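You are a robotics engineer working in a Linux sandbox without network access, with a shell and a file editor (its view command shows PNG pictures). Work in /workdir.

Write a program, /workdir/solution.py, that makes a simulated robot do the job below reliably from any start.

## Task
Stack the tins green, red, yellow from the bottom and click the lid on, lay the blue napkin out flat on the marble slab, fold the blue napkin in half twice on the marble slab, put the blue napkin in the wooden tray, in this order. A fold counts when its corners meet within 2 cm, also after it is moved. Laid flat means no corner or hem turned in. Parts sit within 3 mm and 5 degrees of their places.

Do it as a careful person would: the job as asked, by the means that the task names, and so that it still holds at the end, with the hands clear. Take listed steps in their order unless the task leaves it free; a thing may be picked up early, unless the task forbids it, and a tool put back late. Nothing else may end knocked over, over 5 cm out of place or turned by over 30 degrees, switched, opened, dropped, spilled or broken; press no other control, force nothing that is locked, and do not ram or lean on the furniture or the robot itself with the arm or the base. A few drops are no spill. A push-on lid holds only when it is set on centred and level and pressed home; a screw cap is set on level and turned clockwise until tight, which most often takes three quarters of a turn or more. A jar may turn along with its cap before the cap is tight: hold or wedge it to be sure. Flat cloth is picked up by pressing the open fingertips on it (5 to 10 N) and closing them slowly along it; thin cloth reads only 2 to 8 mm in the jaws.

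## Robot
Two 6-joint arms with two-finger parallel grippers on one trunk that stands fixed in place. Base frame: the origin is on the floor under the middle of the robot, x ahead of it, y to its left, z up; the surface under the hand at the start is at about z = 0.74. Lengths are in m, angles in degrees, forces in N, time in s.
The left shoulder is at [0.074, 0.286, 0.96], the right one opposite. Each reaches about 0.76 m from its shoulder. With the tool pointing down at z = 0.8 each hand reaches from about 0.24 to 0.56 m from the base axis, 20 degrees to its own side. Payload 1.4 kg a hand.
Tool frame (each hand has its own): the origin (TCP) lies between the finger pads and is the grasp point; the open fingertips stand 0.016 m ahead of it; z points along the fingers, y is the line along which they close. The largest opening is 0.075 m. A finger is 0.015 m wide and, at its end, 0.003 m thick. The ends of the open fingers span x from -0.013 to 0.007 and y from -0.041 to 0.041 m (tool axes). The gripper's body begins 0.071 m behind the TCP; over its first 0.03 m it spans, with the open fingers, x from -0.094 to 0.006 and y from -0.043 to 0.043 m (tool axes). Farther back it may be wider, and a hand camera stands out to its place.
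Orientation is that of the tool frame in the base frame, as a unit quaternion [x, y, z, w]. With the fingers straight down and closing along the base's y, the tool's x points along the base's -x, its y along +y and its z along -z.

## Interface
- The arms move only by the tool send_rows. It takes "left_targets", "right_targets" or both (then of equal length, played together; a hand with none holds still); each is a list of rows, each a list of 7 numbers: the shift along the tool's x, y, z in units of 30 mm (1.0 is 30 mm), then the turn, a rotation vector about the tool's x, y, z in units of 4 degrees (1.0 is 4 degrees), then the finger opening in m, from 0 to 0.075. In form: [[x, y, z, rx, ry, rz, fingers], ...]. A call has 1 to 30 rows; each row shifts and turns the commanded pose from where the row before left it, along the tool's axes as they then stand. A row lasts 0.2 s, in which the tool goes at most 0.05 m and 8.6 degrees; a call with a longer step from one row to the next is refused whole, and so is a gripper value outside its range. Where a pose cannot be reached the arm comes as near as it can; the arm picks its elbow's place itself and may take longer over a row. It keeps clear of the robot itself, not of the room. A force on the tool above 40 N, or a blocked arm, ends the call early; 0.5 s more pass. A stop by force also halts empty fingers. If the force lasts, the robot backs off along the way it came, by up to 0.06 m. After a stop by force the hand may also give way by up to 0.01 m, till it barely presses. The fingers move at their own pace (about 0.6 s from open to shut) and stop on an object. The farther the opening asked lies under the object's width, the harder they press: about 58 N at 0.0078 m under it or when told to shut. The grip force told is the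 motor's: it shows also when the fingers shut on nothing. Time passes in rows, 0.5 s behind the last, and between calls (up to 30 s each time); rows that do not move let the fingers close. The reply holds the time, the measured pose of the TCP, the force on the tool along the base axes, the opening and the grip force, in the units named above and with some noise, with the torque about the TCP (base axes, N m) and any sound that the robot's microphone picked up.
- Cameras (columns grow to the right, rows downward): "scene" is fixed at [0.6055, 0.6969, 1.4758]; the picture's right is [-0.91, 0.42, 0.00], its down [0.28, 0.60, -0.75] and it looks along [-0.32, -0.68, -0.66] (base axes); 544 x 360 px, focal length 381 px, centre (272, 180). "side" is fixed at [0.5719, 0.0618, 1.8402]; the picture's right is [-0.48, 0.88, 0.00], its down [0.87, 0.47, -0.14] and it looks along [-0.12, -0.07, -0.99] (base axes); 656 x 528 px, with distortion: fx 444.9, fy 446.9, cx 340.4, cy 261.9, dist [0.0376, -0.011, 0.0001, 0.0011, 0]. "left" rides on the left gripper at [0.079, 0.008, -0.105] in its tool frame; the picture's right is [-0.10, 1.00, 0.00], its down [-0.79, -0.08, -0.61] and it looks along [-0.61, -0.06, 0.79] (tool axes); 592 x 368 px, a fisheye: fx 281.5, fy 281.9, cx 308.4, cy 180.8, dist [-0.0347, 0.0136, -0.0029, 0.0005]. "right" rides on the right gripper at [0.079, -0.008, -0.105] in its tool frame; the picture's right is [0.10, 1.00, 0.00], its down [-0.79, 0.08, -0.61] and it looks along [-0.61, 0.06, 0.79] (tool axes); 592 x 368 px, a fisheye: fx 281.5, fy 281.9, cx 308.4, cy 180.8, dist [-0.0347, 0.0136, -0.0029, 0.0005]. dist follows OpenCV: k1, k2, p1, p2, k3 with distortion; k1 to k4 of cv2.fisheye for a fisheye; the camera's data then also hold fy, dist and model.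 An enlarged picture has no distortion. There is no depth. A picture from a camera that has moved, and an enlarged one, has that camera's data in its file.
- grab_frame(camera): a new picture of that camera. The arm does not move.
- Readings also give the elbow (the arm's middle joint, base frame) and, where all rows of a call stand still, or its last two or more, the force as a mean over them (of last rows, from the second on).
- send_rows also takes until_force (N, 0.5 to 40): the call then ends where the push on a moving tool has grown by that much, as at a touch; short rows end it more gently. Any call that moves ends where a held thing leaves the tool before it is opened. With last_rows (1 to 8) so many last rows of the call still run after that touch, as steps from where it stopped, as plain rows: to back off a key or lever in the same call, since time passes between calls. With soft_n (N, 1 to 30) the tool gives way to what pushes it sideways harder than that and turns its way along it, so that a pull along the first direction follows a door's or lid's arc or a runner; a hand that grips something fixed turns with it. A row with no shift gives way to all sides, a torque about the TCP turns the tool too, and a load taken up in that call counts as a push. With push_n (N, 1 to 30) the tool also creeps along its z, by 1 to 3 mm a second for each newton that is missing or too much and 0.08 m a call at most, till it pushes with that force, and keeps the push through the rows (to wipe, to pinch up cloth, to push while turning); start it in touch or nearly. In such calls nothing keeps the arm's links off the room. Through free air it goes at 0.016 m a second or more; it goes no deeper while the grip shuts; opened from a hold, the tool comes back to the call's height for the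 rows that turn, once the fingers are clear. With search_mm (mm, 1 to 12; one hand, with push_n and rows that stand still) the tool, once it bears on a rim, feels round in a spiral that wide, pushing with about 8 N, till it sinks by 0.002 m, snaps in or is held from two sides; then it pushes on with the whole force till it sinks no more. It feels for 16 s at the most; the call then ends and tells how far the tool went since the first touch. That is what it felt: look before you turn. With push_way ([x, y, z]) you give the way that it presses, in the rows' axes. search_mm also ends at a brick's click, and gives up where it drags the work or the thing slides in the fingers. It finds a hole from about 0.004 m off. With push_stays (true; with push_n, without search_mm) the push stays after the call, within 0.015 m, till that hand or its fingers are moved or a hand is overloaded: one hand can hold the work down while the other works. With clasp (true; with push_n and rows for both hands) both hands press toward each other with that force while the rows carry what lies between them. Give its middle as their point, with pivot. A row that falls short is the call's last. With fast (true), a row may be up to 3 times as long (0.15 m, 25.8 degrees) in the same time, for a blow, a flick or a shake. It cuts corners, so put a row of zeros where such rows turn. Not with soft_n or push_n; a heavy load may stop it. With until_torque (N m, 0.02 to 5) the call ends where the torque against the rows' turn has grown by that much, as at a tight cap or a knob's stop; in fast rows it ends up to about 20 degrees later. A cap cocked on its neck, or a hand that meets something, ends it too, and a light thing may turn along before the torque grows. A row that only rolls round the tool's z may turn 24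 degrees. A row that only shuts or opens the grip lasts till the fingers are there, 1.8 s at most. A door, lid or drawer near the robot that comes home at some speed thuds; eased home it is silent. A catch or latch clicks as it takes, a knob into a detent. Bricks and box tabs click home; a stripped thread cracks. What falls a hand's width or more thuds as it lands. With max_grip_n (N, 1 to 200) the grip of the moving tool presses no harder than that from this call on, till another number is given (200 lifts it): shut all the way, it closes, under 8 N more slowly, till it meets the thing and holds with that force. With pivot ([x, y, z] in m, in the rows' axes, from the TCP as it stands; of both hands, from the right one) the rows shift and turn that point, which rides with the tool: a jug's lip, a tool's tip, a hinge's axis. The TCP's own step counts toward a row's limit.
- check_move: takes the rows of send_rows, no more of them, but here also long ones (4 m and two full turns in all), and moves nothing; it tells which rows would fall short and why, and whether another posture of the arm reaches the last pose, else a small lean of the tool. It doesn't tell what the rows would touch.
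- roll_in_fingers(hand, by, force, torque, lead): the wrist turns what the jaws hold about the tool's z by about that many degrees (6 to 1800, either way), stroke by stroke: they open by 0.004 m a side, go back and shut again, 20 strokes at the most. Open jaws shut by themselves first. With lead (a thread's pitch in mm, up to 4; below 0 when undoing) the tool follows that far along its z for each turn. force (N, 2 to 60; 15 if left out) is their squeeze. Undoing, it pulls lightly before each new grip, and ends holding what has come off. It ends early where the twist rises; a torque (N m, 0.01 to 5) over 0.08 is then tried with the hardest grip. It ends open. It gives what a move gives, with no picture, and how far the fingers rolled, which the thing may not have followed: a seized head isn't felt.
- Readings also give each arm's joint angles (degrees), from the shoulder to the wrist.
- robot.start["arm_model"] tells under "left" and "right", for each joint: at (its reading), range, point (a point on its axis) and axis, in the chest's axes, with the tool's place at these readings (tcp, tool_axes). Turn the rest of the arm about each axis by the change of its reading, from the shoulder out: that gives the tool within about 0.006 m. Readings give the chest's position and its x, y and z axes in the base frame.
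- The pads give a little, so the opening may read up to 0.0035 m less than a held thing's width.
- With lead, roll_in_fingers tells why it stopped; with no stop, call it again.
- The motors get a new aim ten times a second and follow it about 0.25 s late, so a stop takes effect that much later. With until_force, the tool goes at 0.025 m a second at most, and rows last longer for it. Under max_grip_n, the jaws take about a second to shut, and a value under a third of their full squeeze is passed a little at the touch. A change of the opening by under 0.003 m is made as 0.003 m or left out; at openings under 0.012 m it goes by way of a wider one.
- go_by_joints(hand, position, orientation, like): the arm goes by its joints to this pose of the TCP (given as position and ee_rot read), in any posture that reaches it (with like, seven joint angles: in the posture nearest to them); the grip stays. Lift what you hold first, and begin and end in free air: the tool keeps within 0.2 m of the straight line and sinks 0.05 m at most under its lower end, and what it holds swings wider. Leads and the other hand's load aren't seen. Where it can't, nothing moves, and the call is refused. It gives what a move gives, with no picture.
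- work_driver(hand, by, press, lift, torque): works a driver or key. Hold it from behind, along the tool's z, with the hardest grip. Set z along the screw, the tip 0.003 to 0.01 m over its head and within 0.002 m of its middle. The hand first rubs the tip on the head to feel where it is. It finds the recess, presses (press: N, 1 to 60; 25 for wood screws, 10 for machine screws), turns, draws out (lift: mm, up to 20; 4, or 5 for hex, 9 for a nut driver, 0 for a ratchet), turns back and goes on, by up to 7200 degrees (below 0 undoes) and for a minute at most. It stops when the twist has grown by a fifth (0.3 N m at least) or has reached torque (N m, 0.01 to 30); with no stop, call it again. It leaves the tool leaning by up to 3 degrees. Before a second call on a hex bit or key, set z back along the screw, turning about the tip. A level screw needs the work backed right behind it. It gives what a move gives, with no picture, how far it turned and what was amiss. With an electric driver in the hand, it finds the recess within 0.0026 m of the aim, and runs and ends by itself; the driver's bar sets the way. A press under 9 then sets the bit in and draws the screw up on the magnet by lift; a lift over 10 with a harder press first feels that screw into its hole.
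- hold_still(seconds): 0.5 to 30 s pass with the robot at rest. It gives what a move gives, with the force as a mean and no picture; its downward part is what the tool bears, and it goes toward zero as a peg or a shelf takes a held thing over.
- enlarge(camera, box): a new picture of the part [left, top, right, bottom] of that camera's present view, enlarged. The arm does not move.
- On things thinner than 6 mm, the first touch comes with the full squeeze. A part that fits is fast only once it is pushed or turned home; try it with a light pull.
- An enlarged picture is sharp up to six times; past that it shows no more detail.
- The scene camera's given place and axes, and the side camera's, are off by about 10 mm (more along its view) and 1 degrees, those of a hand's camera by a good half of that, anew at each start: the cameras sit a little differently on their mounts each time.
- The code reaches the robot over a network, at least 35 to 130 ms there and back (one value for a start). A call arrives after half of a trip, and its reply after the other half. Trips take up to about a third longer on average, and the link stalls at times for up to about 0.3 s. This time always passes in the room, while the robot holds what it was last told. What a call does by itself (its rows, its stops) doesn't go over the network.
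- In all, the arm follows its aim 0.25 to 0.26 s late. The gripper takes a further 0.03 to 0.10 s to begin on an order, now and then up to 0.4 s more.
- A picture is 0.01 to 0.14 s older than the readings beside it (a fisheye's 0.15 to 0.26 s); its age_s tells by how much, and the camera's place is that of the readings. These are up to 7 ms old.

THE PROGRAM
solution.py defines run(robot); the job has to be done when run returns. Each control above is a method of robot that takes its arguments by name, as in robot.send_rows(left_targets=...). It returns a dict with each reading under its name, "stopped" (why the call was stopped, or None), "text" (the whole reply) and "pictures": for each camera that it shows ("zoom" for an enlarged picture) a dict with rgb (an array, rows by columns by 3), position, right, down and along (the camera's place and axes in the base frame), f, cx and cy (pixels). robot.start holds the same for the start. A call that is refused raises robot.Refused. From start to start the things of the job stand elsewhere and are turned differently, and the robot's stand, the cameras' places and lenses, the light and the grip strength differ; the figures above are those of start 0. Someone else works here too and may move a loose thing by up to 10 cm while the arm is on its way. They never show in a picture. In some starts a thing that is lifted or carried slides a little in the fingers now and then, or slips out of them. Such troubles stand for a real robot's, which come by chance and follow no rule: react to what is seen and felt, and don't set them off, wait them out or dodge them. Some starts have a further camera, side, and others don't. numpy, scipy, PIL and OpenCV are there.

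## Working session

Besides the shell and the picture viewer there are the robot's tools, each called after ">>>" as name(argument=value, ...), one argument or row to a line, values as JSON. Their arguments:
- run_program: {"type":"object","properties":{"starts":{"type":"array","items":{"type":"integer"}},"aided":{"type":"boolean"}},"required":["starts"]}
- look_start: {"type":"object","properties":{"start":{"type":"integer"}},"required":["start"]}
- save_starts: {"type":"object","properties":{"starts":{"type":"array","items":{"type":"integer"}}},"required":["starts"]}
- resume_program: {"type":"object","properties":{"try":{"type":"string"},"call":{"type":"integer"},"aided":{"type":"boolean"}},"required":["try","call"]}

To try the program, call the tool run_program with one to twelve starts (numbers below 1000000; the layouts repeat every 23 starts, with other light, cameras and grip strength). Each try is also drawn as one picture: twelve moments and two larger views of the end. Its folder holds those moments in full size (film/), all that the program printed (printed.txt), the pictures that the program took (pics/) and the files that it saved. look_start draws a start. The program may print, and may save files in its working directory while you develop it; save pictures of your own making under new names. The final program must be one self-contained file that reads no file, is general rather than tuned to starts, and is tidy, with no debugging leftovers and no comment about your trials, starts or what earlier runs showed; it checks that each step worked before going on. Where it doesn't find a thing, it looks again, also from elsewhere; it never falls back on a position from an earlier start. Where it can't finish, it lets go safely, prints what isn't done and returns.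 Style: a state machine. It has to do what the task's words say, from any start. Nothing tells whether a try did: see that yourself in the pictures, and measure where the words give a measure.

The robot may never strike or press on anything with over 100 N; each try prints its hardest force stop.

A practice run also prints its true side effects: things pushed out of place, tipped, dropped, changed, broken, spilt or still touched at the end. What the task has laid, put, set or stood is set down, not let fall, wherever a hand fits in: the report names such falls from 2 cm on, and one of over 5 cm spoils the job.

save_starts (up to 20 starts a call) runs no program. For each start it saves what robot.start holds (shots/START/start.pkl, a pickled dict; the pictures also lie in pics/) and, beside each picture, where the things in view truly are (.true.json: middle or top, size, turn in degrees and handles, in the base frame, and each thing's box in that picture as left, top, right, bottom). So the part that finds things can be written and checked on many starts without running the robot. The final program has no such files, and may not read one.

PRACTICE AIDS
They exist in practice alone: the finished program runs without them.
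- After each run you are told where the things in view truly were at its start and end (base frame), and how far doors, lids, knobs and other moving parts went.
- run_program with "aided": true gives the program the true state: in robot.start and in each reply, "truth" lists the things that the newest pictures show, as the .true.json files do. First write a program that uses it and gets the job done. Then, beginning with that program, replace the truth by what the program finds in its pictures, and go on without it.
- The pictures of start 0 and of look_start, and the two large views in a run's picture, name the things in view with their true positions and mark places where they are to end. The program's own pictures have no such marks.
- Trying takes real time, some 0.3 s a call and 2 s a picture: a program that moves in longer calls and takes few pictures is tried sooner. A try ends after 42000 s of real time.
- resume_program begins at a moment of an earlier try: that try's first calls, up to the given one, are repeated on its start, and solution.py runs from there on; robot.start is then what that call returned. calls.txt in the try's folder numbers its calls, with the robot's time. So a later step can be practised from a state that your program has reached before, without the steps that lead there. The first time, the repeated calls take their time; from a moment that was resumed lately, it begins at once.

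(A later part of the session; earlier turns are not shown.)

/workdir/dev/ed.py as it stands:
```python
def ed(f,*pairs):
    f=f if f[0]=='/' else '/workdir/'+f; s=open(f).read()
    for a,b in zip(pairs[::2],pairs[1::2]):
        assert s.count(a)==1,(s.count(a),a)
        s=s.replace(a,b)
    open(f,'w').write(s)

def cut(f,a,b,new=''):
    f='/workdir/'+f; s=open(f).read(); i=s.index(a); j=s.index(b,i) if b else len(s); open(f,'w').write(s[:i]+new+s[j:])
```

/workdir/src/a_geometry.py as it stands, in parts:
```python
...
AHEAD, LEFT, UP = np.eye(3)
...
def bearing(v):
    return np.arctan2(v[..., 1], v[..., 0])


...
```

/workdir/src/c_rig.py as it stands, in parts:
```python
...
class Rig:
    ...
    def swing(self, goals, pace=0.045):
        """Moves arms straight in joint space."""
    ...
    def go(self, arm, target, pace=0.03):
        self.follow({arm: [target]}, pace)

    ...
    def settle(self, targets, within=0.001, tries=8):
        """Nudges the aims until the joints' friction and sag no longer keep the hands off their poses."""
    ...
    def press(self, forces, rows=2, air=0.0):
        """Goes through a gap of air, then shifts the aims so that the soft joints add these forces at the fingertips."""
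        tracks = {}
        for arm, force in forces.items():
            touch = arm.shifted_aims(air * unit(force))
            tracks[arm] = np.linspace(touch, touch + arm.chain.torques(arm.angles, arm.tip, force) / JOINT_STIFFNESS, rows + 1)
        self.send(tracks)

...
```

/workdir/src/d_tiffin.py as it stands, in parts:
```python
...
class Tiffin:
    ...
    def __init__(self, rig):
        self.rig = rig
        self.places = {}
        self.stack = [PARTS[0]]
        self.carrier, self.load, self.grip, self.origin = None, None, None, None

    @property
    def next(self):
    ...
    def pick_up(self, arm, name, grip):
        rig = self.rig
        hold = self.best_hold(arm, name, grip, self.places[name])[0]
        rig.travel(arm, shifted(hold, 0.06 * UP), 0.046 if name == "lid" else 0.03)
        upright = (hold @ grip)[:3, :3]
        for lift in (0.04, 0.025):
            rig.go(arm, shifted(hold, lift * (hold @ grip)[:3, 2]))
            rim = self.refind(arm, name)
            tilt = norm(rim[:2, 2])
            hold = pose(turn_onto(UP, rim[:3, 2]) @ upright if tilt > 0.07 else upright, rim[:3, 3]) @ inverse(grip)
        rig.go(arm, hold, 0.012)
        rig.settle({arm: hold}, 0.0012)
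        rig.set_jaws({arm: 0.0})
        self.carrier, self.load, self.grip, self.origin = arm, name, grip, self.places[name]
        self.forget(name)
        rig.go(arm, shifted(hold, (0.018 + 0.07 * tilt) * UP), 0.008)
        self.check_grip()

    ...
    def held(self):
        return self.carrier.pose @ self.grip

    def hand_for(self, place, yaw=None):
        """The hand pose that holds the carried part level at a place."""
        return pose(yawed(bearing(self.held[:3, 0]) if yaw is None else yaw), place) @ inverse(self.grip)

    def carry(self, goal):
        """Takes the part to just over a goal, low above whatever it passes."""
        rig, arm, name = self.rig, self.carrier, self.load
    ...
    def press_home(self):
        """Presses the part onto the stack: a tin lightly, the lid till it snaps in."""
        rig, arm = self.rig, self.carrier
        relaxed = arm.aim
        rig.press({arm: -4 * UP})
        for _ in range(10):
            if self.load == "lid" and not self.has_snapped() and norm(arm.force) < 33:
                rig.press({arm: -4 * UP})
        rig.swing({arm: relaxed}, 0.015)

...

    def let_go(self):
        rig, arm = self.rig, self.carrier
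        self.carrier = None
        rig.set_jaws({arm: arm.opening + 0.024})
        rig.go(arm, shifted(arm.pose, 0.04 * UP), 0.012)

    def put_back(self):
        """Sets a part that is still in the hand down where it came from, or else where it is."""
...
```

View /workdir/view/v.png

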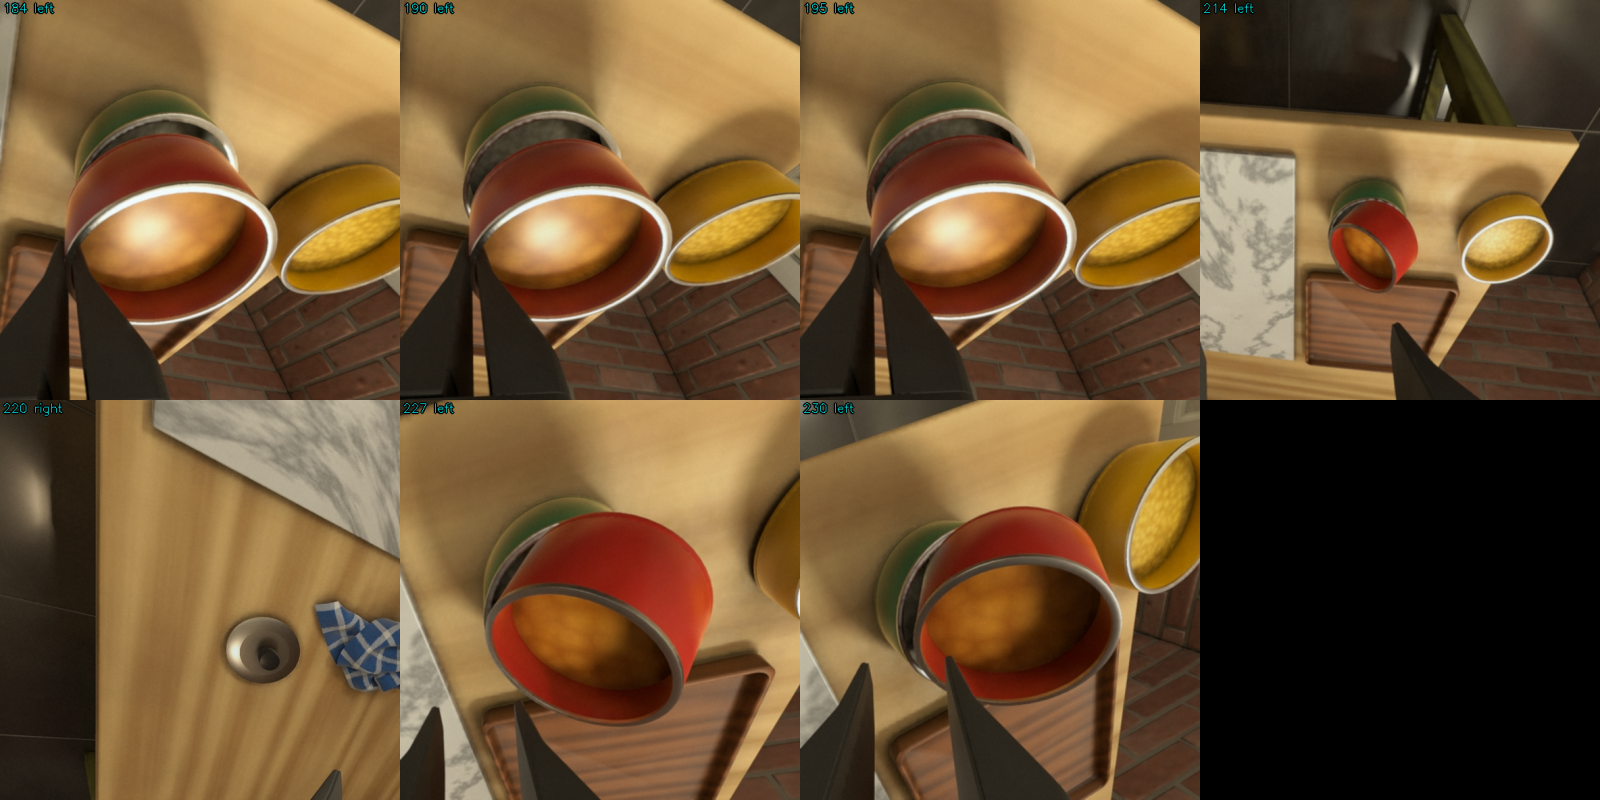

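```bash
cd /workdir/dev; cat > /tmp/e.py <<'E'
from ed import ed
ed('src/d_tiffin.py',
'''        self.carrier, self.load, self.grip, self.origin = None, None, None, None
''','''        self.carrier, self.load, self.grip, self.origin = None, None, None, None
        self.free_lead = np.zeros(6)
''',
'''        rig.go(arm, hold, 0.012)
        rig.settle({arm: hold}, 0.0012)
''','''        self.free_lead = arm.aim - arm.angles
        rig.go(arm, hold, 0.012)
        rig.settle({arm: hold}, 0.0012)
''',
'''bearing(self.held[:3, 0])
        rig.settle({arm: self.hand_for(goal + 0.011 * UP, yaw)}, 0.001, 3)
''','''bearing(self.held[:3, 0])
        self.free_lead = arm.aim - arm.angles
        rig.settle({arm: self.hand_for(goal + 0.011 * UP, yaw)}, 0.001, 3)
''',
'''        rig, arm = self.rig, self.carrier
        relaxed = arm.aim
''','''        rig, arm = self.rig, self.carrier
''',
'''                rig.press({arm: -4 * UP})
        rig.swing({arm: relaxed}, 0.015)
''','''                rig.press({arm: -4 * UP})
''',
'''    def let_go(self):
        rig, arm = self.rig, self.carrier
        self.carrier = None
''','''    def let_go(self):
        """Opens and lifts the hand; first the aim is taken back to its lead in free air, so that the soft arm does not lunge."""
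        rig, arm = self.rig, self.carrier
        self.carrier = None
        with contextlib.suppress(Setback):
            rig.swing({arm: arm.angles + self.free_lead}, 0.01)
''')
E
PYTHONPATH=. python /tmp/e.py; cat t_pk6.py; cat t_pk3.py; grep -n "def packet_mismatch" -A22 ../src/e_napkin.py; awk 'length>140{print FILENAME": "FNR": "length}' ../src/*.py; grep -n "def is_part" -A14 ../src/b2_tiffin.py
```

```text
from t_pk3 import *
rows=[]
for pat in ('fold_twice','put_away'):
  for p,c,co in packets(pat):
    T=p['true']; legs=legs_of(co)[0]; b=c.outermost(co[0],legs); f,fit=find_top_corner(c.views,b,legs,p['pale'][0]); e=c.mismatch(co[0],legs,p['pale'][0]); inv=np.linalg.pinv(legs)
    pl=(c.outline-b)@inv
    W=np.median(pl[(pl[:,0]>0.12)&(abs(pl[:,1]-0.045)<0.02),0]); L=np.median(pl[(pl[:,1]>0.12)&(abs(pl[:,0]-0.04)<0.02),1])
    rows.append(dict(pat=pat,name=f"{p['d'].split('start')[1]}@{p['n']}",t=cdist(T[:,:2],T[:,:2]).max(),t3=cdist(T,T).max(),e=e,f=(f-b)@inv,fit=fit,W=W,L=L,T=(T-b)@inv,ev=c.evenness,share=c.share,gap=c.gaps(b[None])[0]))
pickle.dump(rows,open('rows.pkl','wb'))
for pat in ('fold_twice','put_away'):
  print(pat)
  for r in sorted((r for r in rows if r['pat']==pat and (r['e']<0.021 or r['t']<0.02)),key=lambda r:r['e']):
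    print(r['name'],'e',mm(r['e']),'t',mm(r['t']),mm(r['t3']),'f',mm(r['f']),f"{r['fit']:.2f}",'WL',mm(r['W']),mm(r['L']),f"ev{r['ev']:.2f}",str(mm(r['T'])).replace(' ',''))
from recs import *
def packets(pat):
    for f in sorted(glob.glob(f'/workdir/dev/pk/{pat}*')):
        p=pickle.load(open(f,'rb')); xs=[lv(g) for g in p['files']]; sl=xs[0]['slab']; z=sl.centre[2]-0.005*(p['tag']=='put_away')
        c=Cloth(Plan(at_height(p['est'].mean(0),z),0.2,0.001),[x['v'] for x in xs],int(os.environ.get('FR',18))); co=at_height(c.corners,sl.centre[2])
        if p['tag']!='fold_once': co=np.roll(co,-norm(co-np.median(p['true'],0)).argmin(),0)
        yield p,c,co
def crop(p,c,corner,legs,marks,text,s=0.00025,hi=0.06):
    vs=c.views; e=corner+0.002*UP; T=p['true']
    P=e+np.dstack(np.meshgrid(np.arange(hi,-0.012,-s),np.arange(-0.012,hi,s)))@legs[::-1]
    im=u8(vs[0].sample(P)*1.2); inv=np.linalg.pinv(legs)
    def px(p): p=vs[0].eye+(p-vs[0].eye)*(e[2]-vs[0].eye[2])/(p[2]-vs[0].eye[2]); a,b=(p-e)@inv; return (int((hi-b)/s),int((0.012+a)/s))
    for q in c.outline: cv2.circle(im,px(q),1,(255,255,0),-1)
    for q,col in zip(T,[(255,0,0),(255,160,0),(0,255,0),(0,110,0)]): cv2.circle(im,px(q),3,col,-1)
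    for q,col in zip(marks,[(255,0,0),(255,0,255),(0,255,255),(0,0,0)]):
        if q is not None: cv2.drawMarker(im,px(q),col,0,12)
    cv2.putText(im,f"{p['d'].split('start')[1]}@{p['n']} {text}",(1,im.shape[0]-5),0,0.5,(255,0,0),2); return im
if __name__=='__main__':
  ims=[]
  for p,c,co in packets(sys.argv[1]):
    T=p['true']; legs=legs_of(co)[0]; b=c.outermost(co[0],legs); f=find_top_corner(c.views,b,legs,p['pale'][0])[0]; e=c.mismatch(co[0],legs,p['pale'][0])
    ims.append((cdist(T[:,:2],T[:,:2]).max(),crop(p,c,co[0],legs,[f,b],f"t{mm(cdist(T[:,:2],T[:,:2]).max())}/{mm(cdist(T,T).max())} e{mm(e)} z{mm(T[0,2]-co[0,2])}")))
  save('v',montage([i for _,i in sorted(ims,key=lambda x:x[0])],5))
425:    def packet_mismatch(self):
426-        """By how much the quartered napkin's corners miss; lower layers that hide under the top ones make it too big."""
427-        if not self.cloth.has_unbroken_check(self.folded[0], legs_of(self.folded)[0]):
428-            return np.inf
429-        visible = self.mismatch(0, self.pale_hems[0])
430-        return max(visible, *1.2 * (self.cloth.extents(self.folded[0], legs_of(self.folded)[0]) - PACKET_SIZE))
431-
432-    # ------------------------------------------------------------ putting away
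433-
434-    @property
435-    def tray_axes(self):
436-        """Directions along the tray's sides, the second of which leads from the slab into it, and upward."""
437-        inward = max(self.rig.tray.outward(np.arange(4)), key=lambda out: out @ (self.rig.tray.centre - self.rig.slab.centre))
438-        return np.array([np.cross(inward, UP), inward, UP])
439-
440-    def line_up(self):
441-        """Slides the packet to where the slab lies before the tray, and turns its closed corner that way."""
442-        slab, tray, corners = self.rig.slab.centre, self.rig.tray.centre, self.folded
443-        place = slab + np.clip(level(tray - [0.07, 0.28, 0] @ self.tray_axes - slab), -0.07, 0.07)
444-        self.slide_to(place, wrap(bearing(tray - place) - bearing(corners[2] - corners[0])))
445-
446-    def put_away(self):
447-        """Tows the packet over the rim by its closed corner, where the layers cannot part, and swings it square with the tray.
../src/e_cloth.py: 87: 148
../src/e_cloth.py: 220: 141
../src/e_cloth.py: 226: 144
120:def is_part(view, name, rim):
121-    """Whether a circle with this frame has the part's dark knob or coloured wall."""
122-    if name == "lid":
123-        knob, dome = (view.sample(apply(rim, ring(z * UP, radius, 30))) for z, radius in ((0.013, 0.009), (0, 0.036)))
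124-        return np.percentile(knob, 40) < 0.7 * np.median(dome) and np.median(dome[:, 2] - dome[:, 0]) < 12 and greyness(dome).mean() > 0.6
125-    points = apply(rim, ring(-0.008 * UP, RIM_RADIUS, 90))
126-    votes = {colour: np.mean(match & view.shows(points)) for colour, match in wall_colours(view.sample(points)).items()}
127-    return votes[name] == max(votes.values()) > 0.1
```

```bash
cd /workdir; cat src/e_napkin.py
```

```text
def within_reach(middle, sides, reach):
    """Draws a point between the hands towards the robot till neither hand is farther than reach from its arm's foot."""
    limits = [arm.chain.foot[0] + np.sqrt(reach ** 2 - (middle + side - arm.chain.foot)[1] ** 2) for arm, side in sides.items()]
    return np.r_[min(middle[0], *limits), middle[1:]]


class Napkin:
    """The napkin: how it lies, and how it is spread, folded and put away."""

    def __init__(self, rig):
        self.rig, self.hands = rig, ClothHands(rig)
        self.cloth, self.pale_hems = None, None
        self.spine = -AHEAD

    @property
    def bench(self):
        """The near middle of the place, in reach of both arms, where the napkin is spread."""
        x, y, z = self.rig.slab.centre
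        return np.array([max(x - 0.13, 0.29), y - 0.12, z])

    @property
    def mat(self):
        """Where the middle of the flat napkin belongs: wholly on the slab, and as handy for both arms as that allows."""
        centre = self.rig.slab.centre
        return centre + np.clip(level(0.42 * AHEAD - centre), -0.015, 0.015)

    @property
    def lane(self):
        """Where the middle of the doubled napkin belongs: easy to lay out and to fold again."""
        x, y, z = self.rig.slab.centre
        return np.array([np.clip(0.385, x - 0.09, x + 0.02), y - 0.015, z])

    # ------------------------------------------------------------ looking

    def ground(self, centre, reach):
        """A plan of the surface that cloth would lie on; it bridges the step round the slab."""
        plan, slab = Plan(centre, reach, 0.001), self.rig.slab
        bridge = slab.centre[2] - np.maximum(slab.beyond(plan.points) - 0.02, 0) / 3
        plan.points[..., 2] = np.maximum(self.rig.on_surface(plan.points)[..., 2], bridge)
        return plan

    def observe(self, centre, radius=0.21):
        """Looks with a free hand till all of the napkin has been seen, but for the end that the right hand may hold."""
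        rig, holders, views = self.rig, self.hands.holders, []
        arm = rig.left if holders else rig.nearer(centre)
        if not holders:
            rig.rest(rig.other(arm))
        hidden = disc(centre, radius)
        while len(hidden) > 3 and len(views) < 4:
            views.append(rig.go_look(arm, rig.on_surface(np.r_[hidden, ring(centre, radius)])))
            for top, width in (post for name, post in rig.posts.items() if name == "lid"):
                views[-1].cover(np.r_[ring(top, width + 0.004), ring(rig.on_surface(top), width + 0.004)])
            self.cloth = Cloth(self.ground(centre, 0.3), views)
            centre, hidden = self.cloth.centre, self.cloth.hidden
            if holders:
                hidden = hidden[hidden[:, 1] > self.cloth.outline[:, 1].max() - 0.15]

    def look_closer(self, arm, spot):
        """Renews the picture of the napkin round a spot by a view from straight above."""
        self.rig.rest(self.rig.other(arm))
        self.cloth = Cloth(self.cloth.plan, [self.rig.go_look(arm, disc(spot, 0.1)), *self.cloth.views], 18)

    def search(self):
        """Finds the napkin where it was last seen, or else round the slab."""
        slab = self.rig.slab.centre
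        zones = [slab + [0.1, -0.32, 0], slab, self.bench + 0.2 * AHEAD, slab + [0.1, 0.3, 0], slab + [0, -0.55, 0]]
        for zone in zones if self.cloth is None else [self.cloth.centre, *zones]:
            with contextlib.suppress(Setback):
                return self.observe(zone)
        raise Setback("the napkin is nowhere in sight")

    def locate_tray(self):
        """Finds the tray where it was last seen, or else round the slab."""
        rig = self.rig
        zones = [rig.slab.centre + [x, y, 0] for x, y in ((0.1, 0.32), (0.2, 0.3), (0, 0.36), (0.1, -0.32))]
        for zone in zones if rig.tray is None else [rig.tray.centre, *zones]:
            zone = at_height(zone, rig.table + TRAY_HEIGHT)
            for _ in range(2):
                view = rig.go_look(rig.nearer(zone), disc(zone, 0.19))
                score, tray = find_tray(view, zone)
                if score > 0.55 and view.shows(tray.outline(4)).mean() > 0.8:
                    rig.tray = tray
                    return
                zone = tray.centre if score > 0.3 else zone
        raise Setback("the wooden tray is not in sight")

    def shows_near_hem(self):
        right, left = self.cloth.near_hem()
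        return (0.2 if self.cloth.share > 0.52 else 0.26) < norm(left - right) < 0.335 and self.cloth.share > 0.45

    def has_shape(self, depth, width, slack):
        """Whether the napkin is a rectangle of these measures, with no hem or corner in by more than a slack."""
        corners = self.cloth.corners
        sides = np.roll(corners, -1, 0) - corners
        border = (corners + np.linspace(0, 1, 12)[:, None, None] * sides).reshape(-1, 3)
        lacks = [depth, width] * 2 - norm(sides)
        return lacks.min() > -0.03 and max(lacks.max(), self.cloth.gaps(border).max()) < slack

    def is_nearly_flat(self):
        return self.cloth.share > 0.82 and self.has_shape(NAPKIN_SIDE, NAPKIN_SIDE, 0.085)

    def is_flat(self):
        return self.has_shape(0.307, 0.307, 0.011) and self.cloth.share > 0.995 and self.cloth.has_sharp_corners()

    def is_halved(self):
        return self.cloth.evenness > 0.47 and (self.has_shape(0.154, 0.311, 0.025) or self.has_shape(0.311, 0.154, 0.025))

    def lies_at(self, place):
        return norm(level(self.cloth.centre - place)) < 0.025 and abs(self.skew_to(self.rig.slab)) < 0.12

    def is_on_slab(self):
        return self.rig.slab.beyond(self.cloth.outline).max() < 0.003

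    def is_quartered(self):
        return self.cloth.evenness > 0.47 and self.has_shape(0.154, 0.154, 0.025)

    def is_folded(self):
        return self.is_halved() or self.is_quartered()

    def is_in_tray(self):
        return self.rig.tray.beyond(self.cloth.outline).max() < 0

    # ------------------------------------------------------------ spreading

    def take_hem(self, arm, costs, keenness):
        """Pinches the outline where these costs and those of the pinch are least, and elsewhere while it catches several layers."""
        cloth, hands = self.cloth, self.hands
        costs = costs + 30 * np.maximum(arm.distance(cloth.outline) - 0.6, 0)
        for thickest in (0.0028, 0.0028, np.inf):
            options = [(costs[i], Bite(cloth.outline[i], cloth.inward[i], keenness)) for i in np.argsort(costs)[:80:4]]
            bite = min(options, key=lambda option: option[0] + hands.plan_pinches({arm: option[1]})[1])[1]
            hands.pinch({arm: bite})
            if arm.opening < thickest:
                break
            hands.release([arm])
            costs = costs + 4 * (norm(cloth.outline - bite.edge) < 0.055)

    def take_corner(self, arm, peel=False):
        """Takes a hem beside what looks most like a free corner; to peel, and of a folded napkin, the top layer alone."""
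        cloth = self.cloth
        if self.is_folded():
            return self.take_top_layer(arm, self.folded[0], unit(legs_of(self.folded)[0].sum(0)))
        if peel:
            best = np.argmax(cloth.cornerness - 10 * np.maximum(arm.distance(cloth.outline) - 0.6, 0))
            return self.take_top_layer(arm, cloth.outline[best], cloth.inward[best])
        merits = 3 * cloth.cornerness + 8 * norm(cloth.outline - cloth.centre)
        tips = merits == ndimage.maximum_filter1d(merits, 21, mode="wrap")
        merits = merits[tips] + self.rig.random.normal(0, 0.3, tips.sum())
        costs = (50 * np.abs(cdist(cloth.outline, cloth.outline[tips]) - 0.03) - merits).min(1)
        return self.take_hem(arm, costs - cloth.hemness, 0.7)

    def take_top_layer(self, arm, corner, inward):
        """Takes a ridge near a corner by its crest, higher up each time that a lower layer comes with it."""
        for lift, thickest in (0.009, 0.002), (0.012, 0.002), (0.014, 0.0023), (0.01, 0.0066):
            across = yawed(self.rig.random.choice([-1, 1]) * np.pi / 4) @ inward
            bites = {arm: Bite.astride(corner + self.rig.random.uniform(0.05, 0.062) * inward, across, 0.042, 3.0)}
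            self.hands.touch(bites, 6)
            if not self.hands.gather(bites, lift, thickest):
                return
        raise Setback("the top layer did not come up")

    def is_in_reach(self):
        return self.rig.right.distance(self.folded[0] if self.is_folded() else self.cloth.outline).min() < 0.62

    def fetch(self):
        """Brings the napkin into the right arm's reach."""
        arm = self.rig.left
        self.rig.rest(self.rig.right)
        self.take_corner(arm)
        self.hands.carry({arm: [arm.tip + 0.15 * UP, self.rig.slab.centre + 0.36 * UP, self.bench + [0.08, 0, 0.04]]})
        self.hands.release([arm])

    def draw_out(self, peel):
        """Lets the napkin hang from the right hand and drags it out to the right, so that a corner trails."""
        rig, arm, slab = self.rig, self.rig.right, self.rig.slab.centre
        start = np.array([self.bench[0] + 0.06, min(slab[1] + 0.13, 0.19), slab[2] + 0.42])
        end = rig.on_surface(start - min(0.52, start[1] + 0.43) * LEFT) + 0.03 * UP
        rig.rest(rig.left)
        self.take_corner(arm, peel)
        self.hands.carry({arm: [arm.tip + 0.15 * UP, at_height((arm.tip + start) / 2, start[2] - 0.01), *drape(start, end)]})
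        self.observe(end + 0.31 * LEFT, 0.15)

    def stretch(self):
        """Takes a hem well up from the trailing corner with the left hand and lays the napkin away, folded askew."""
        rig, cloth = self.rig, self.cloth
        spokes = norm(cloth.outline - cloth.outline[norm(cloth.outline - rig.right.tip).argmax()])
        self.take_hem(rig.left, 25 * np.abs(spokes - 0.13) - 1.5 * cloth.hemness, 1.0)
        span = norm(rig.left.tip - rig.right.tip) + 0.02
        sides = {rig.left: span / 2 * LEFT, rig.right: -span / 2 * LEFT}
        end = within_reach(self.bench + 0.28 * AHEAD + 0.04 * UP, sides, 0.7)
        way = drape(self.bench + 0.27 * UP, end)
        self.hands.carry({arm: [arm.tip + 0.12 * UP, *way + side] for arm, side in sides.items()})
        self.hands.release(sides)
        self.observe(end + [-0.1, 0.04, 0], 0.23)

    def put_down(self):
        """Lowers whatever the hands still hold onto the bench and lets go."""
        hands = self.hands
        hands.holders = [arm for arm in hands.holders if hands.holds_cloth(arm)]
        if hands.holders:
            try:
                middle = np.mean([arm.tip for arm in hands.holders], axis=0)
                if middle[2] > self.bench[2] + 0.07:
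                    for arm in set(self.rig.arms) - set(hands.holders):
                        self.rig.rest(arm)
                    hands.carry({arm: [arm.tip - middle + self.bench + [0.12, 0, 0.04]] for arm in hands.holders})
            finally:
                hands.release(hands.holders)

    # ------------------------------------------------------------ laying flat

    def take_near_hem(self, goal):
        """Pinches the near hem with both hands; returns their offsets from its middle once it runs across, and the twist to that."""
        rig = self.rig
        right, left = self.cloth.near_hem()
        along = unit(level(left - right))
        inward, twist = np.cross(along, UP), np.pi / 2 - bearing(along)
        plans = []
        for insets in itertools.product((0.038, 0.052, 0.066), repeat=2):
            bites = {rig.left: Bite(left - insets[0] * along, inward), rig.right: Bite(right + insets[1] * along, inward)}
            sides = {arm: (bite.edge - (left + right) / 2) @ along * LEFT for arm, bite in bites.items()}
            for arm, side in sides.items():
                bites[arm].later = self.hands.overturn(arm, goal + side, twist)
            plans.append((self.hands.plan_pinches(bites)[1] + 20 * sum(insets), bites, sides))
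        _, bites, sides = min(plans, key=lambda plan: plan[0])
        self.hands.pinch(bites)
        return sides, twist

    def lay_flat(self):
        """Lets the napkin hang by its near hem beyond the slab and draws it out towards the robot."""
        slab = self.rig.slab.centre
        end = slab - (NAPKIN_SIDE / 2 - 0.03) * AHEAD + 0.028 * UP
        taut = min((NAPKIN_SIDE + 0.015) / norm(np.subtract(*self.cloth.near_hem())), 1.1)
        sides, twist = self.take_near_hem(end)
        top = within_reach(slab + 0.26 * AHEAD + 0.31 * UP, sides, 0.74)
        way = np.array([top, *drape(top - 0.05 * UP, end + 0.03 * AHEAD), end])
        self.hands.carry({arm: [arm.tip + 0.14 * UP, *way + taut * side] for arm, side in sides.items()}, twist, 0.9, 0.04)
        self.hands.release(sides)
        self.observe(slab, 0.23)

    def skew_to(self, square):
        """The least twist that sets the napkin's sides along those of a square."""
        near_right, far_right, far_left, near_left = self.cloth.corners
        return wrap(square.yaw - bearing(far_right + far_left - near_right - near_left), np.pi / 2)

    def slide_to(self, place, twist):
        middle = self.cloth.corners.mean(0)
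        self.hands.slide(middle, place, twist, bearing(place - middle), np.array([0.02, 0, 0.05, -0.05]) * self.cloth.share)
        self.spine = yawed(twist) @ self.spine
        self.observe(place, norm(self.cloth.corners - middle).max() + 0.015)
        self.spine = legs_of(self.folded)[0, 1]

    def worst_flaw(self):
        """Where the napkin falls shortest of its square: that spot of the outline, the side's outward direction, and by how much."""
        cloth = self.cloth
        sides = np.roll(cloth.box, -1, 0) - cloth.box
        border = cloth.box[:, None] + np.linspace(0.02, 0.98, 25)[:, None] * sides[:, None]
        gaps = cloth.gaps(border.reshape(-1, 3)).reshape(4, -1) + np.maximum(0.305 - np.roll(norm(sides), 1), 0)[:, None]
        side = self.rig.random.normal((gaps.max(1) + 2 * gaps.mean(1)) * [1, 1, 0.75, 1], 0.002).argmax()
        spot = cloth.outline[norm(cloth.outline - border[side, gaps[side].argmax()]).argmin()]
        return spot, unit(np.cross(sides[side], UP)), gaps[side].max()

    def scrape(self):
        """Slides the worst side off a free edge of the slab and back, so that the edge turns out what is tucked under."""
        slab, (_, side, gap) = self.rig.slab, self.worst_flaw()
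        outward = max(slab.outward([0, 2, 3]), key=lambda way: way @ (side + 0.3 * AHEAD))
        twist = wrap(bearing(outward) - bearing(side))
        beyond = slab.centre + min(0.065 + max(1.7 * gap, 0.04), 0.17) * outward - 0.025 * abs(twist) * LEFT
        self.hands.slide(self.cloth.corners.mean(0), beyond, twist, bearing(side), [0, 0.05, -0.05, 0.1, -0.1])
        self.hands.slide(beyond, slab.centre, 0.0, bearing(slab.centre - beyond), [0.1, 0.05, 0, -0.05, -0.1])
        self.observe(slab.centre, 0.23)

    def sweep(self):
        """Brushes outward over the worst flaw, to turn out what lies folded on top."""
        spot, _, gap = self.worst_flaw()
        inward = unit(self.cloth.inward[norm(self.cloth.outline - spot) < 0.015].sum(0))
        self.hands.sweep(self.rig.nearer(spot), spot + min(gap + 0.025, 0.055) * inward, -inward)
        self.observe(self.cloth.centre, 0.23)

    def slack_line(self):
        """The right and left corner of a hem that lies in waves, or else of a diagonal that is shorter than the other, if any."""
        rig, corners = self.rig, self.cloth.corners
        spans = cdist(corners, corners)
        lacks = {(0, 3): NAPKIN_SIDE - spans[0, 3], (1, 2): NAPKIN_SIDE - spans[1, 2],
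                 (0, 2): spans[1, 3] - spans[0, 2], (1, 3): spans[0, 2] - spans[1, 3]}
        return next(((right, left) for (right, left), lack in lacks.items()
                     if lack > 0.006 and rig.slab.beyond(corners[[right, left]]).max() < 0.005
                     and max(rig.right.distance(corners[right]), rig.left.distance(corners[left])) < 0.68), None)

    def smooth(self):
        """Pulls the slack line taut."""
        cloth, (right, left) = self.cloth, self.slack_line()
        spots = {arm: cloth.tip(i) + 0.013 * legs_of(cloth.corners)[i].sum(0) for arm, i in zip(self.rig.arms, (left, right))}
        diagonals = norm(cloth.corners[2:] - cloth.corners[:2])
        growth = np.ptp(diagonals) / 2 + 0.008 if left - right == 2 else 1.032 * NAPKIN_SIDE - norm(cloth.tip(left) - cloth.tip(right))
        self.hands.pull_apart(spots, growth)
        self.observe(cloth.centre, 0.23)

    # ------------------------------------------------------------ folding

    def take_middle_line(self, along, later):
        """Pinches up both ends of the middle line. Like the pale hem, it is the edge of a stripe, by which the hands find it."""
        rig, cloth, across = self.rig, self.cloth, np.cross(along, UP)
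        beside = (np.sign(cloth.hem_tint(-across) - cloth.hem_tint(across)) * STRIPE_WIDTH / 2 - 0.0025) * across
        inward = {rig.left: -along, rig.right: along}
        ends = cloth.outline[np.abs((cloth.outline - cloth.corners.mean(0)) @ across) < 0.015]
        spots = {arm: np.median(ends[(ends - cloth.centre) @ way < 0], 0) + 0.014 * way for arm, way in inward.items()}

        def shift(views, arm, point):
            return nearest_stripe(views, point + beside + 0.007 * inward[arm], across)

        bites = {arm: Bite.astride(spot + shift(cloth.views, arm, spot), across, 0.028) for arm, spot in spots.items()}
        for arm, bite in bites.items():
            bite.later, bite.tilt = later[arm], 0.3
        for force in (9, 12, 14):
            self.hands.touch(bites, force, lambda arm: shift([rig.snapshot(arm, ring(arm.tip, 0.05))], arm, arm.tip))
            bites = self.hands.gather(bites)
            if not bites:
                return
        raise Setback("the middle line did not come up in a clean ridge")

    def mismatch(self, index, pale_hems):
        """How far the top layer's corner lies from a corner of the folded napkin."""
        self.look_closer(self.rig.nearer(self.folded[index]), self.folded[index])
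        return self.cloth.mismatch(self.folded[index], legs_of(self.folded)[index], pale_hems)

    def fold_once(self):
        """Lifts the napkin by its middle line and lays the hanging halves out together; returns by how much their corners miss."""
        rig, hands, corners = self.rig, self.hands, self.cloth.corners
        self.pale_hems = self.cloth.pale_hems()
        middle, along = corners.mean(0), unit(corners[2:].sum(0) - corners[:2].sum(0))
        sides = {rig.left: 0.144 * LEFT, rig.right: -0.144 * LEFT}
        top, twist = self.lane + [0.19, 0, 0.16], np.pi / 2 - bearing(along)
        rise = np.array([at_height(0.6 * middle + 0.4 * top, top[2] - 0.01), top])
        descent = np.r_[drape(top - [0.07, 0, 0.028], self.lane + [-0.055, 0, 0.015], 0.85), [self.lane + [-0.06, 0, 0.013]]]
        self.take_middle_line(along, {arm: hands.stiff_carry(arm, descent[-1:] + side, yawed(twist)) for arm, side in sides.items()})
        hands.carry({arm: [arm.tip + 0.05 * UP, *rise + side] for arm, side in sides.items()}, twist)
        rig.wait(1.0)
        hands.carry({arm: descent[:5] + side for arm, side in sides.items()})
        hands.carry({arm: descent[5:] + side for arm, side in sides.items()}, 0.0, 0.6)
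        hands.release(sides)
        self.spine = -AHEAD
        self.observe(self.lane, 0.2)
        return max(self.mismatch(index, self.pale_hems[index + 1, ::-1]) for index in (0, 1))

    @property
    def folded(self):
        """The folded napkin's corners on the slab's level, anticlockwise, ending with those of its last fold."""
        corners = at_height(self.cloth.corners, self.rig.slab.centre[2])
        return np.roll(corners, -np.argmax(unit(np.roll(corners, -1, 0) - corners) @ np.cross(self.spine, UP)), 0)

    def overhangs(self):
        """Whether the doubled napkin's near corners stick out from the slab enough for a grip, and too little to droop."""
        near, far = self.folded[:2]
        return 0.015 < self.rig.slab.beyond(near) < 0.0225 and abs(bearing(far - near) - 0.5) < 0.2

    def slide_out(self):
        """Turns the doubled napkin askew, and slides it till its near corners overhang the slab's right edge."""
        slab, corners = self.rig.slab, self.folded
        twist = slab.yaw + np.radians(30) - bearing(corners[1] - corners[0])
        overhang = -0.02 if abs(twist) > 0.25 else 0.021 if slab.beyond(corners[0]) < 0.019 else 0.017
        goal = slab.centre + np.array([max(0.36 - slab.centre[0], -0.1), slab.side / 2 + overhang]) @ slab.outward([0, 3])
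        self.slide_to(goal - yawed(twist) @ (corners[0] - corners.mean(0)), twist)
        self.look_closer(self.rig.right, self.folded[0])

    def see_lower_corner(self, guess):
        """Looks from the left hand, past the lifted end, at the far end; returns its right corner and that corner's legs.

        Waves in the right hem mislead so low a view, so the corner is measured off from the crease.
        """
        middle = guess + [0.06, 0.08, 0]
        cloth = Cloth(self.ground(middle, 0.14), [self.rig.look(self.rig.left, disc(middle, 0.2))])
        front = cloth.outline[:, 0] > cloth.outline[:, 0].max() - 0.04
        crease_end = max(cloth.outline[front], key=lambda point: point @ (AHEAD + LEFT))
        start, end = fit_line(cloth.outline[front & (cloth.inward[:, 0] < -0.8)], crease_end - 0.12 * LEFT, crease_end, 0.04)
        legs = unit([np.cross(UP, end - start), end - start])
        back, leftward = legs @ (cloth.outline - start).T
        return start + (leftward[back < 0.035].max(initial=0.08) - 0.145) * legs[1], legs

    def review_lower_corner(self, corner, legs):
        """Measures that corner anew from the right hand, which sees it once it has come close."""
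        view = self.rig.look(self.rig.right, disc(corner, 0.12))
        return Cloth(self.ground(corner + 0.04 * legs[1], 0.09), [view], 18).outermost(corner, legs)

    def uncovered(self, legs):
        """How far the lower layers reach beyond the right hand."""
        rig = self.rig
        below = at_height(rig.right.tip, rig.slab.centre[2])
        return cloth_beyond(rig.snapshot(rig.right, ring(below, 0.12)), below, legs)

    def fold_twice(self):
        """Turns the near end over onto the far one, held at its corners and at its crease; returns by how much the corners miss."""
        rig, hands, slab = self.rig, self.hands, self.rig.slab
        near, far, _, crease_end = corners = self.folded
        (onward, leftward), _, _, (crease, _) = legs_of(corners)
        goal = np.r_[max(0.46, slab.centre[0]), slab.centre[1] - 0.125, slab.centre[2]]
        slants = {rig.right: hands.scoop(rig.right, near, legs_of(corners)[0], goal), rig.left: -0.85}
        inward = yawed(slants[rig.left]) @ crease
        hands.pinch({rig.left: Bite(crease_end + 0.021 * (crease - leftward) - 0.03 * inward, inward, 20.0, 0.03,
                                    np.radians((3, 1.5, 4.5)[hands.misses % 3]), hands.overturn(rig.left, goal + 0.14 * LEFT, 1.0))})
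        gathered = {rig.left: [-0.007, 0.005], rig.right: [-0.004, -0.005]}
        holds = {arm: level(arm.tip - near) @ np.linalg.pinv([onward, leftward]) + gathered[arm] for arm in rig.arms}

        def lead(corner, legs, pace, *stations):
            hands.turn_over({arm: corner + hold @ legs for arm, hold in holds.items()}, slants, -legs[0], pace, stations)

        lead(goal, [-AHEAD, LEFT], 0.025, [-0.17, 0.04, 50], [-0.18, 0.09, 60], [-0.18, 0.13, 70], [-0.18, 0.175, 80], [-0.16, 0.155, 86])
        corner, legs = self.see_lower_corner(goal)
        drift = np.r_[np.clip((goal + 0.04 * LEFT - corner) @ legs[0], -0.03, 0.03), 0.008, 0]
        lead(goal + drift, [-AHEAD, LEFT], 0.02, [-0.135, 0.153, 92], [-0.11, 0.137, 100], [-0.088, 0.116, 110], [-0.068, 0.094, 115])
        corner, legs = self.see_lower_corner(goal)
        camera_on_top = rig.right.pose[2, 0] > 0
        corner = self.review_lower_corner(corner, legs) + (0.004 if camera_on_top else -0.001) * legs[1]
        lead(corner, legs, 0.015, [-0.055, 0.07, 120], [-0.041, 0.047, 120], [-0.027, 0.026, 120])
        lead(corner, legs, 0.015, [np.clip(self.uncovered(legs) - 0.045, -0.024, -0.01), 0.009, 120])
        landing, uncovered = rig.right.tip, self.uncovered(legs)
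        hands.release([rig.left])
        hands.release([rig.right])
        self.spine = legs[0]
        self.observe(corner + NAPKIN_SIDE / 4 * legs.sum(0), 0.13)
        return max(self.packet_mismatch(), max((landing - self.folded[0]) @ legs[0], 0.027) - uncovered)

    def packet_mismatch(self):
        """By how much the quartered napkin's corners miss; lower layers that hide under the top ones make it too big."""
        if not self.cloth.has_unbroken_check(self.folded[0], legs_of(self.folded)[0]):
            return np.inf
        visible = self.mismatch(0, self.pale_hems[0])
        return max(visible, *1.2 * (self.cloth.extents(self.folded[0], legs_of(self.folded)[0]) - PACKET_SIZE))

    # ------------------------------------------------------------ putting away

    @property
    def tray_axes(self):
        """Directions along the tray's sides, the second of which leads from the slab into it, and upward."""
        inward = max(self.rig.tray.outward(np.arange(4)), key=lambda out: out @ (self.rig.tray.centre - self.rig.slab.centre))
        return np.array([np.cross(inward, UP), inward, UP])

    def line_up(self):
        """Slides the packet to where the slab lies before the tray, and turns its closed corner that way."""
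        slab, tray, corners = self.rig.slab.centre, self.rig.tray.centre, self.folded
        place = slab + np.clip(level(tray - [0.07, 0.28, 0] @ self.tray_axes - slab), -0.07, 0.07)
        self.slide_to(place, wrap(bearing(tray - place) - bearing(corners[2] - corners[0])))

    def put_away(self):
        """Tows the packet over the rim by its closed corner, where the layers cannot part, and swings it square with the tray.

        Returns by how much its corners miss.
        """
        rig, hands, axes = self.rig, self.hands, self.tray_axes
        arm, tail, nose = rig.nearer(rig.tray.centre), *self.folded[::2]
        way = at_height(rig.tray.centre, rig.table + TRAY_FLOOR) + np.array(
            [[-0.027, -0.12, 0.055], [-0.02, -0.04, 0.06], [-0.008, 0.03, 0.055], [0.026, 0.061, 0.04], [0.061, 0.059, 0.01]]) @ axes
        way = way[np.count_nonzero((way[:3] - nose) @ axes[1] < 0):]
        twist = wrap(bearing(axes[0] + 1.4 * axes[1]) - bearing(nose - tail))
        bite = Bite(nose, unit(tail - nose), 20.0, 0.032 + 0.004 * (hands.misses % 3), np.radians(5),
                    hands.stiff_carry(arm, way, yawed(twist)))
        hands.pinch({arm: bite}, 7)
        hands.carry({arm: [arm.tip + 0.02 * UP - 0.01 * bite.inward, *way]}, twist, 0.4, 0.015)
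        hands.release([arm])
        self.spine = axes[1]
        self.observe(rig.tray.centre, 0.16)
        return self.packet_mismatch()
```

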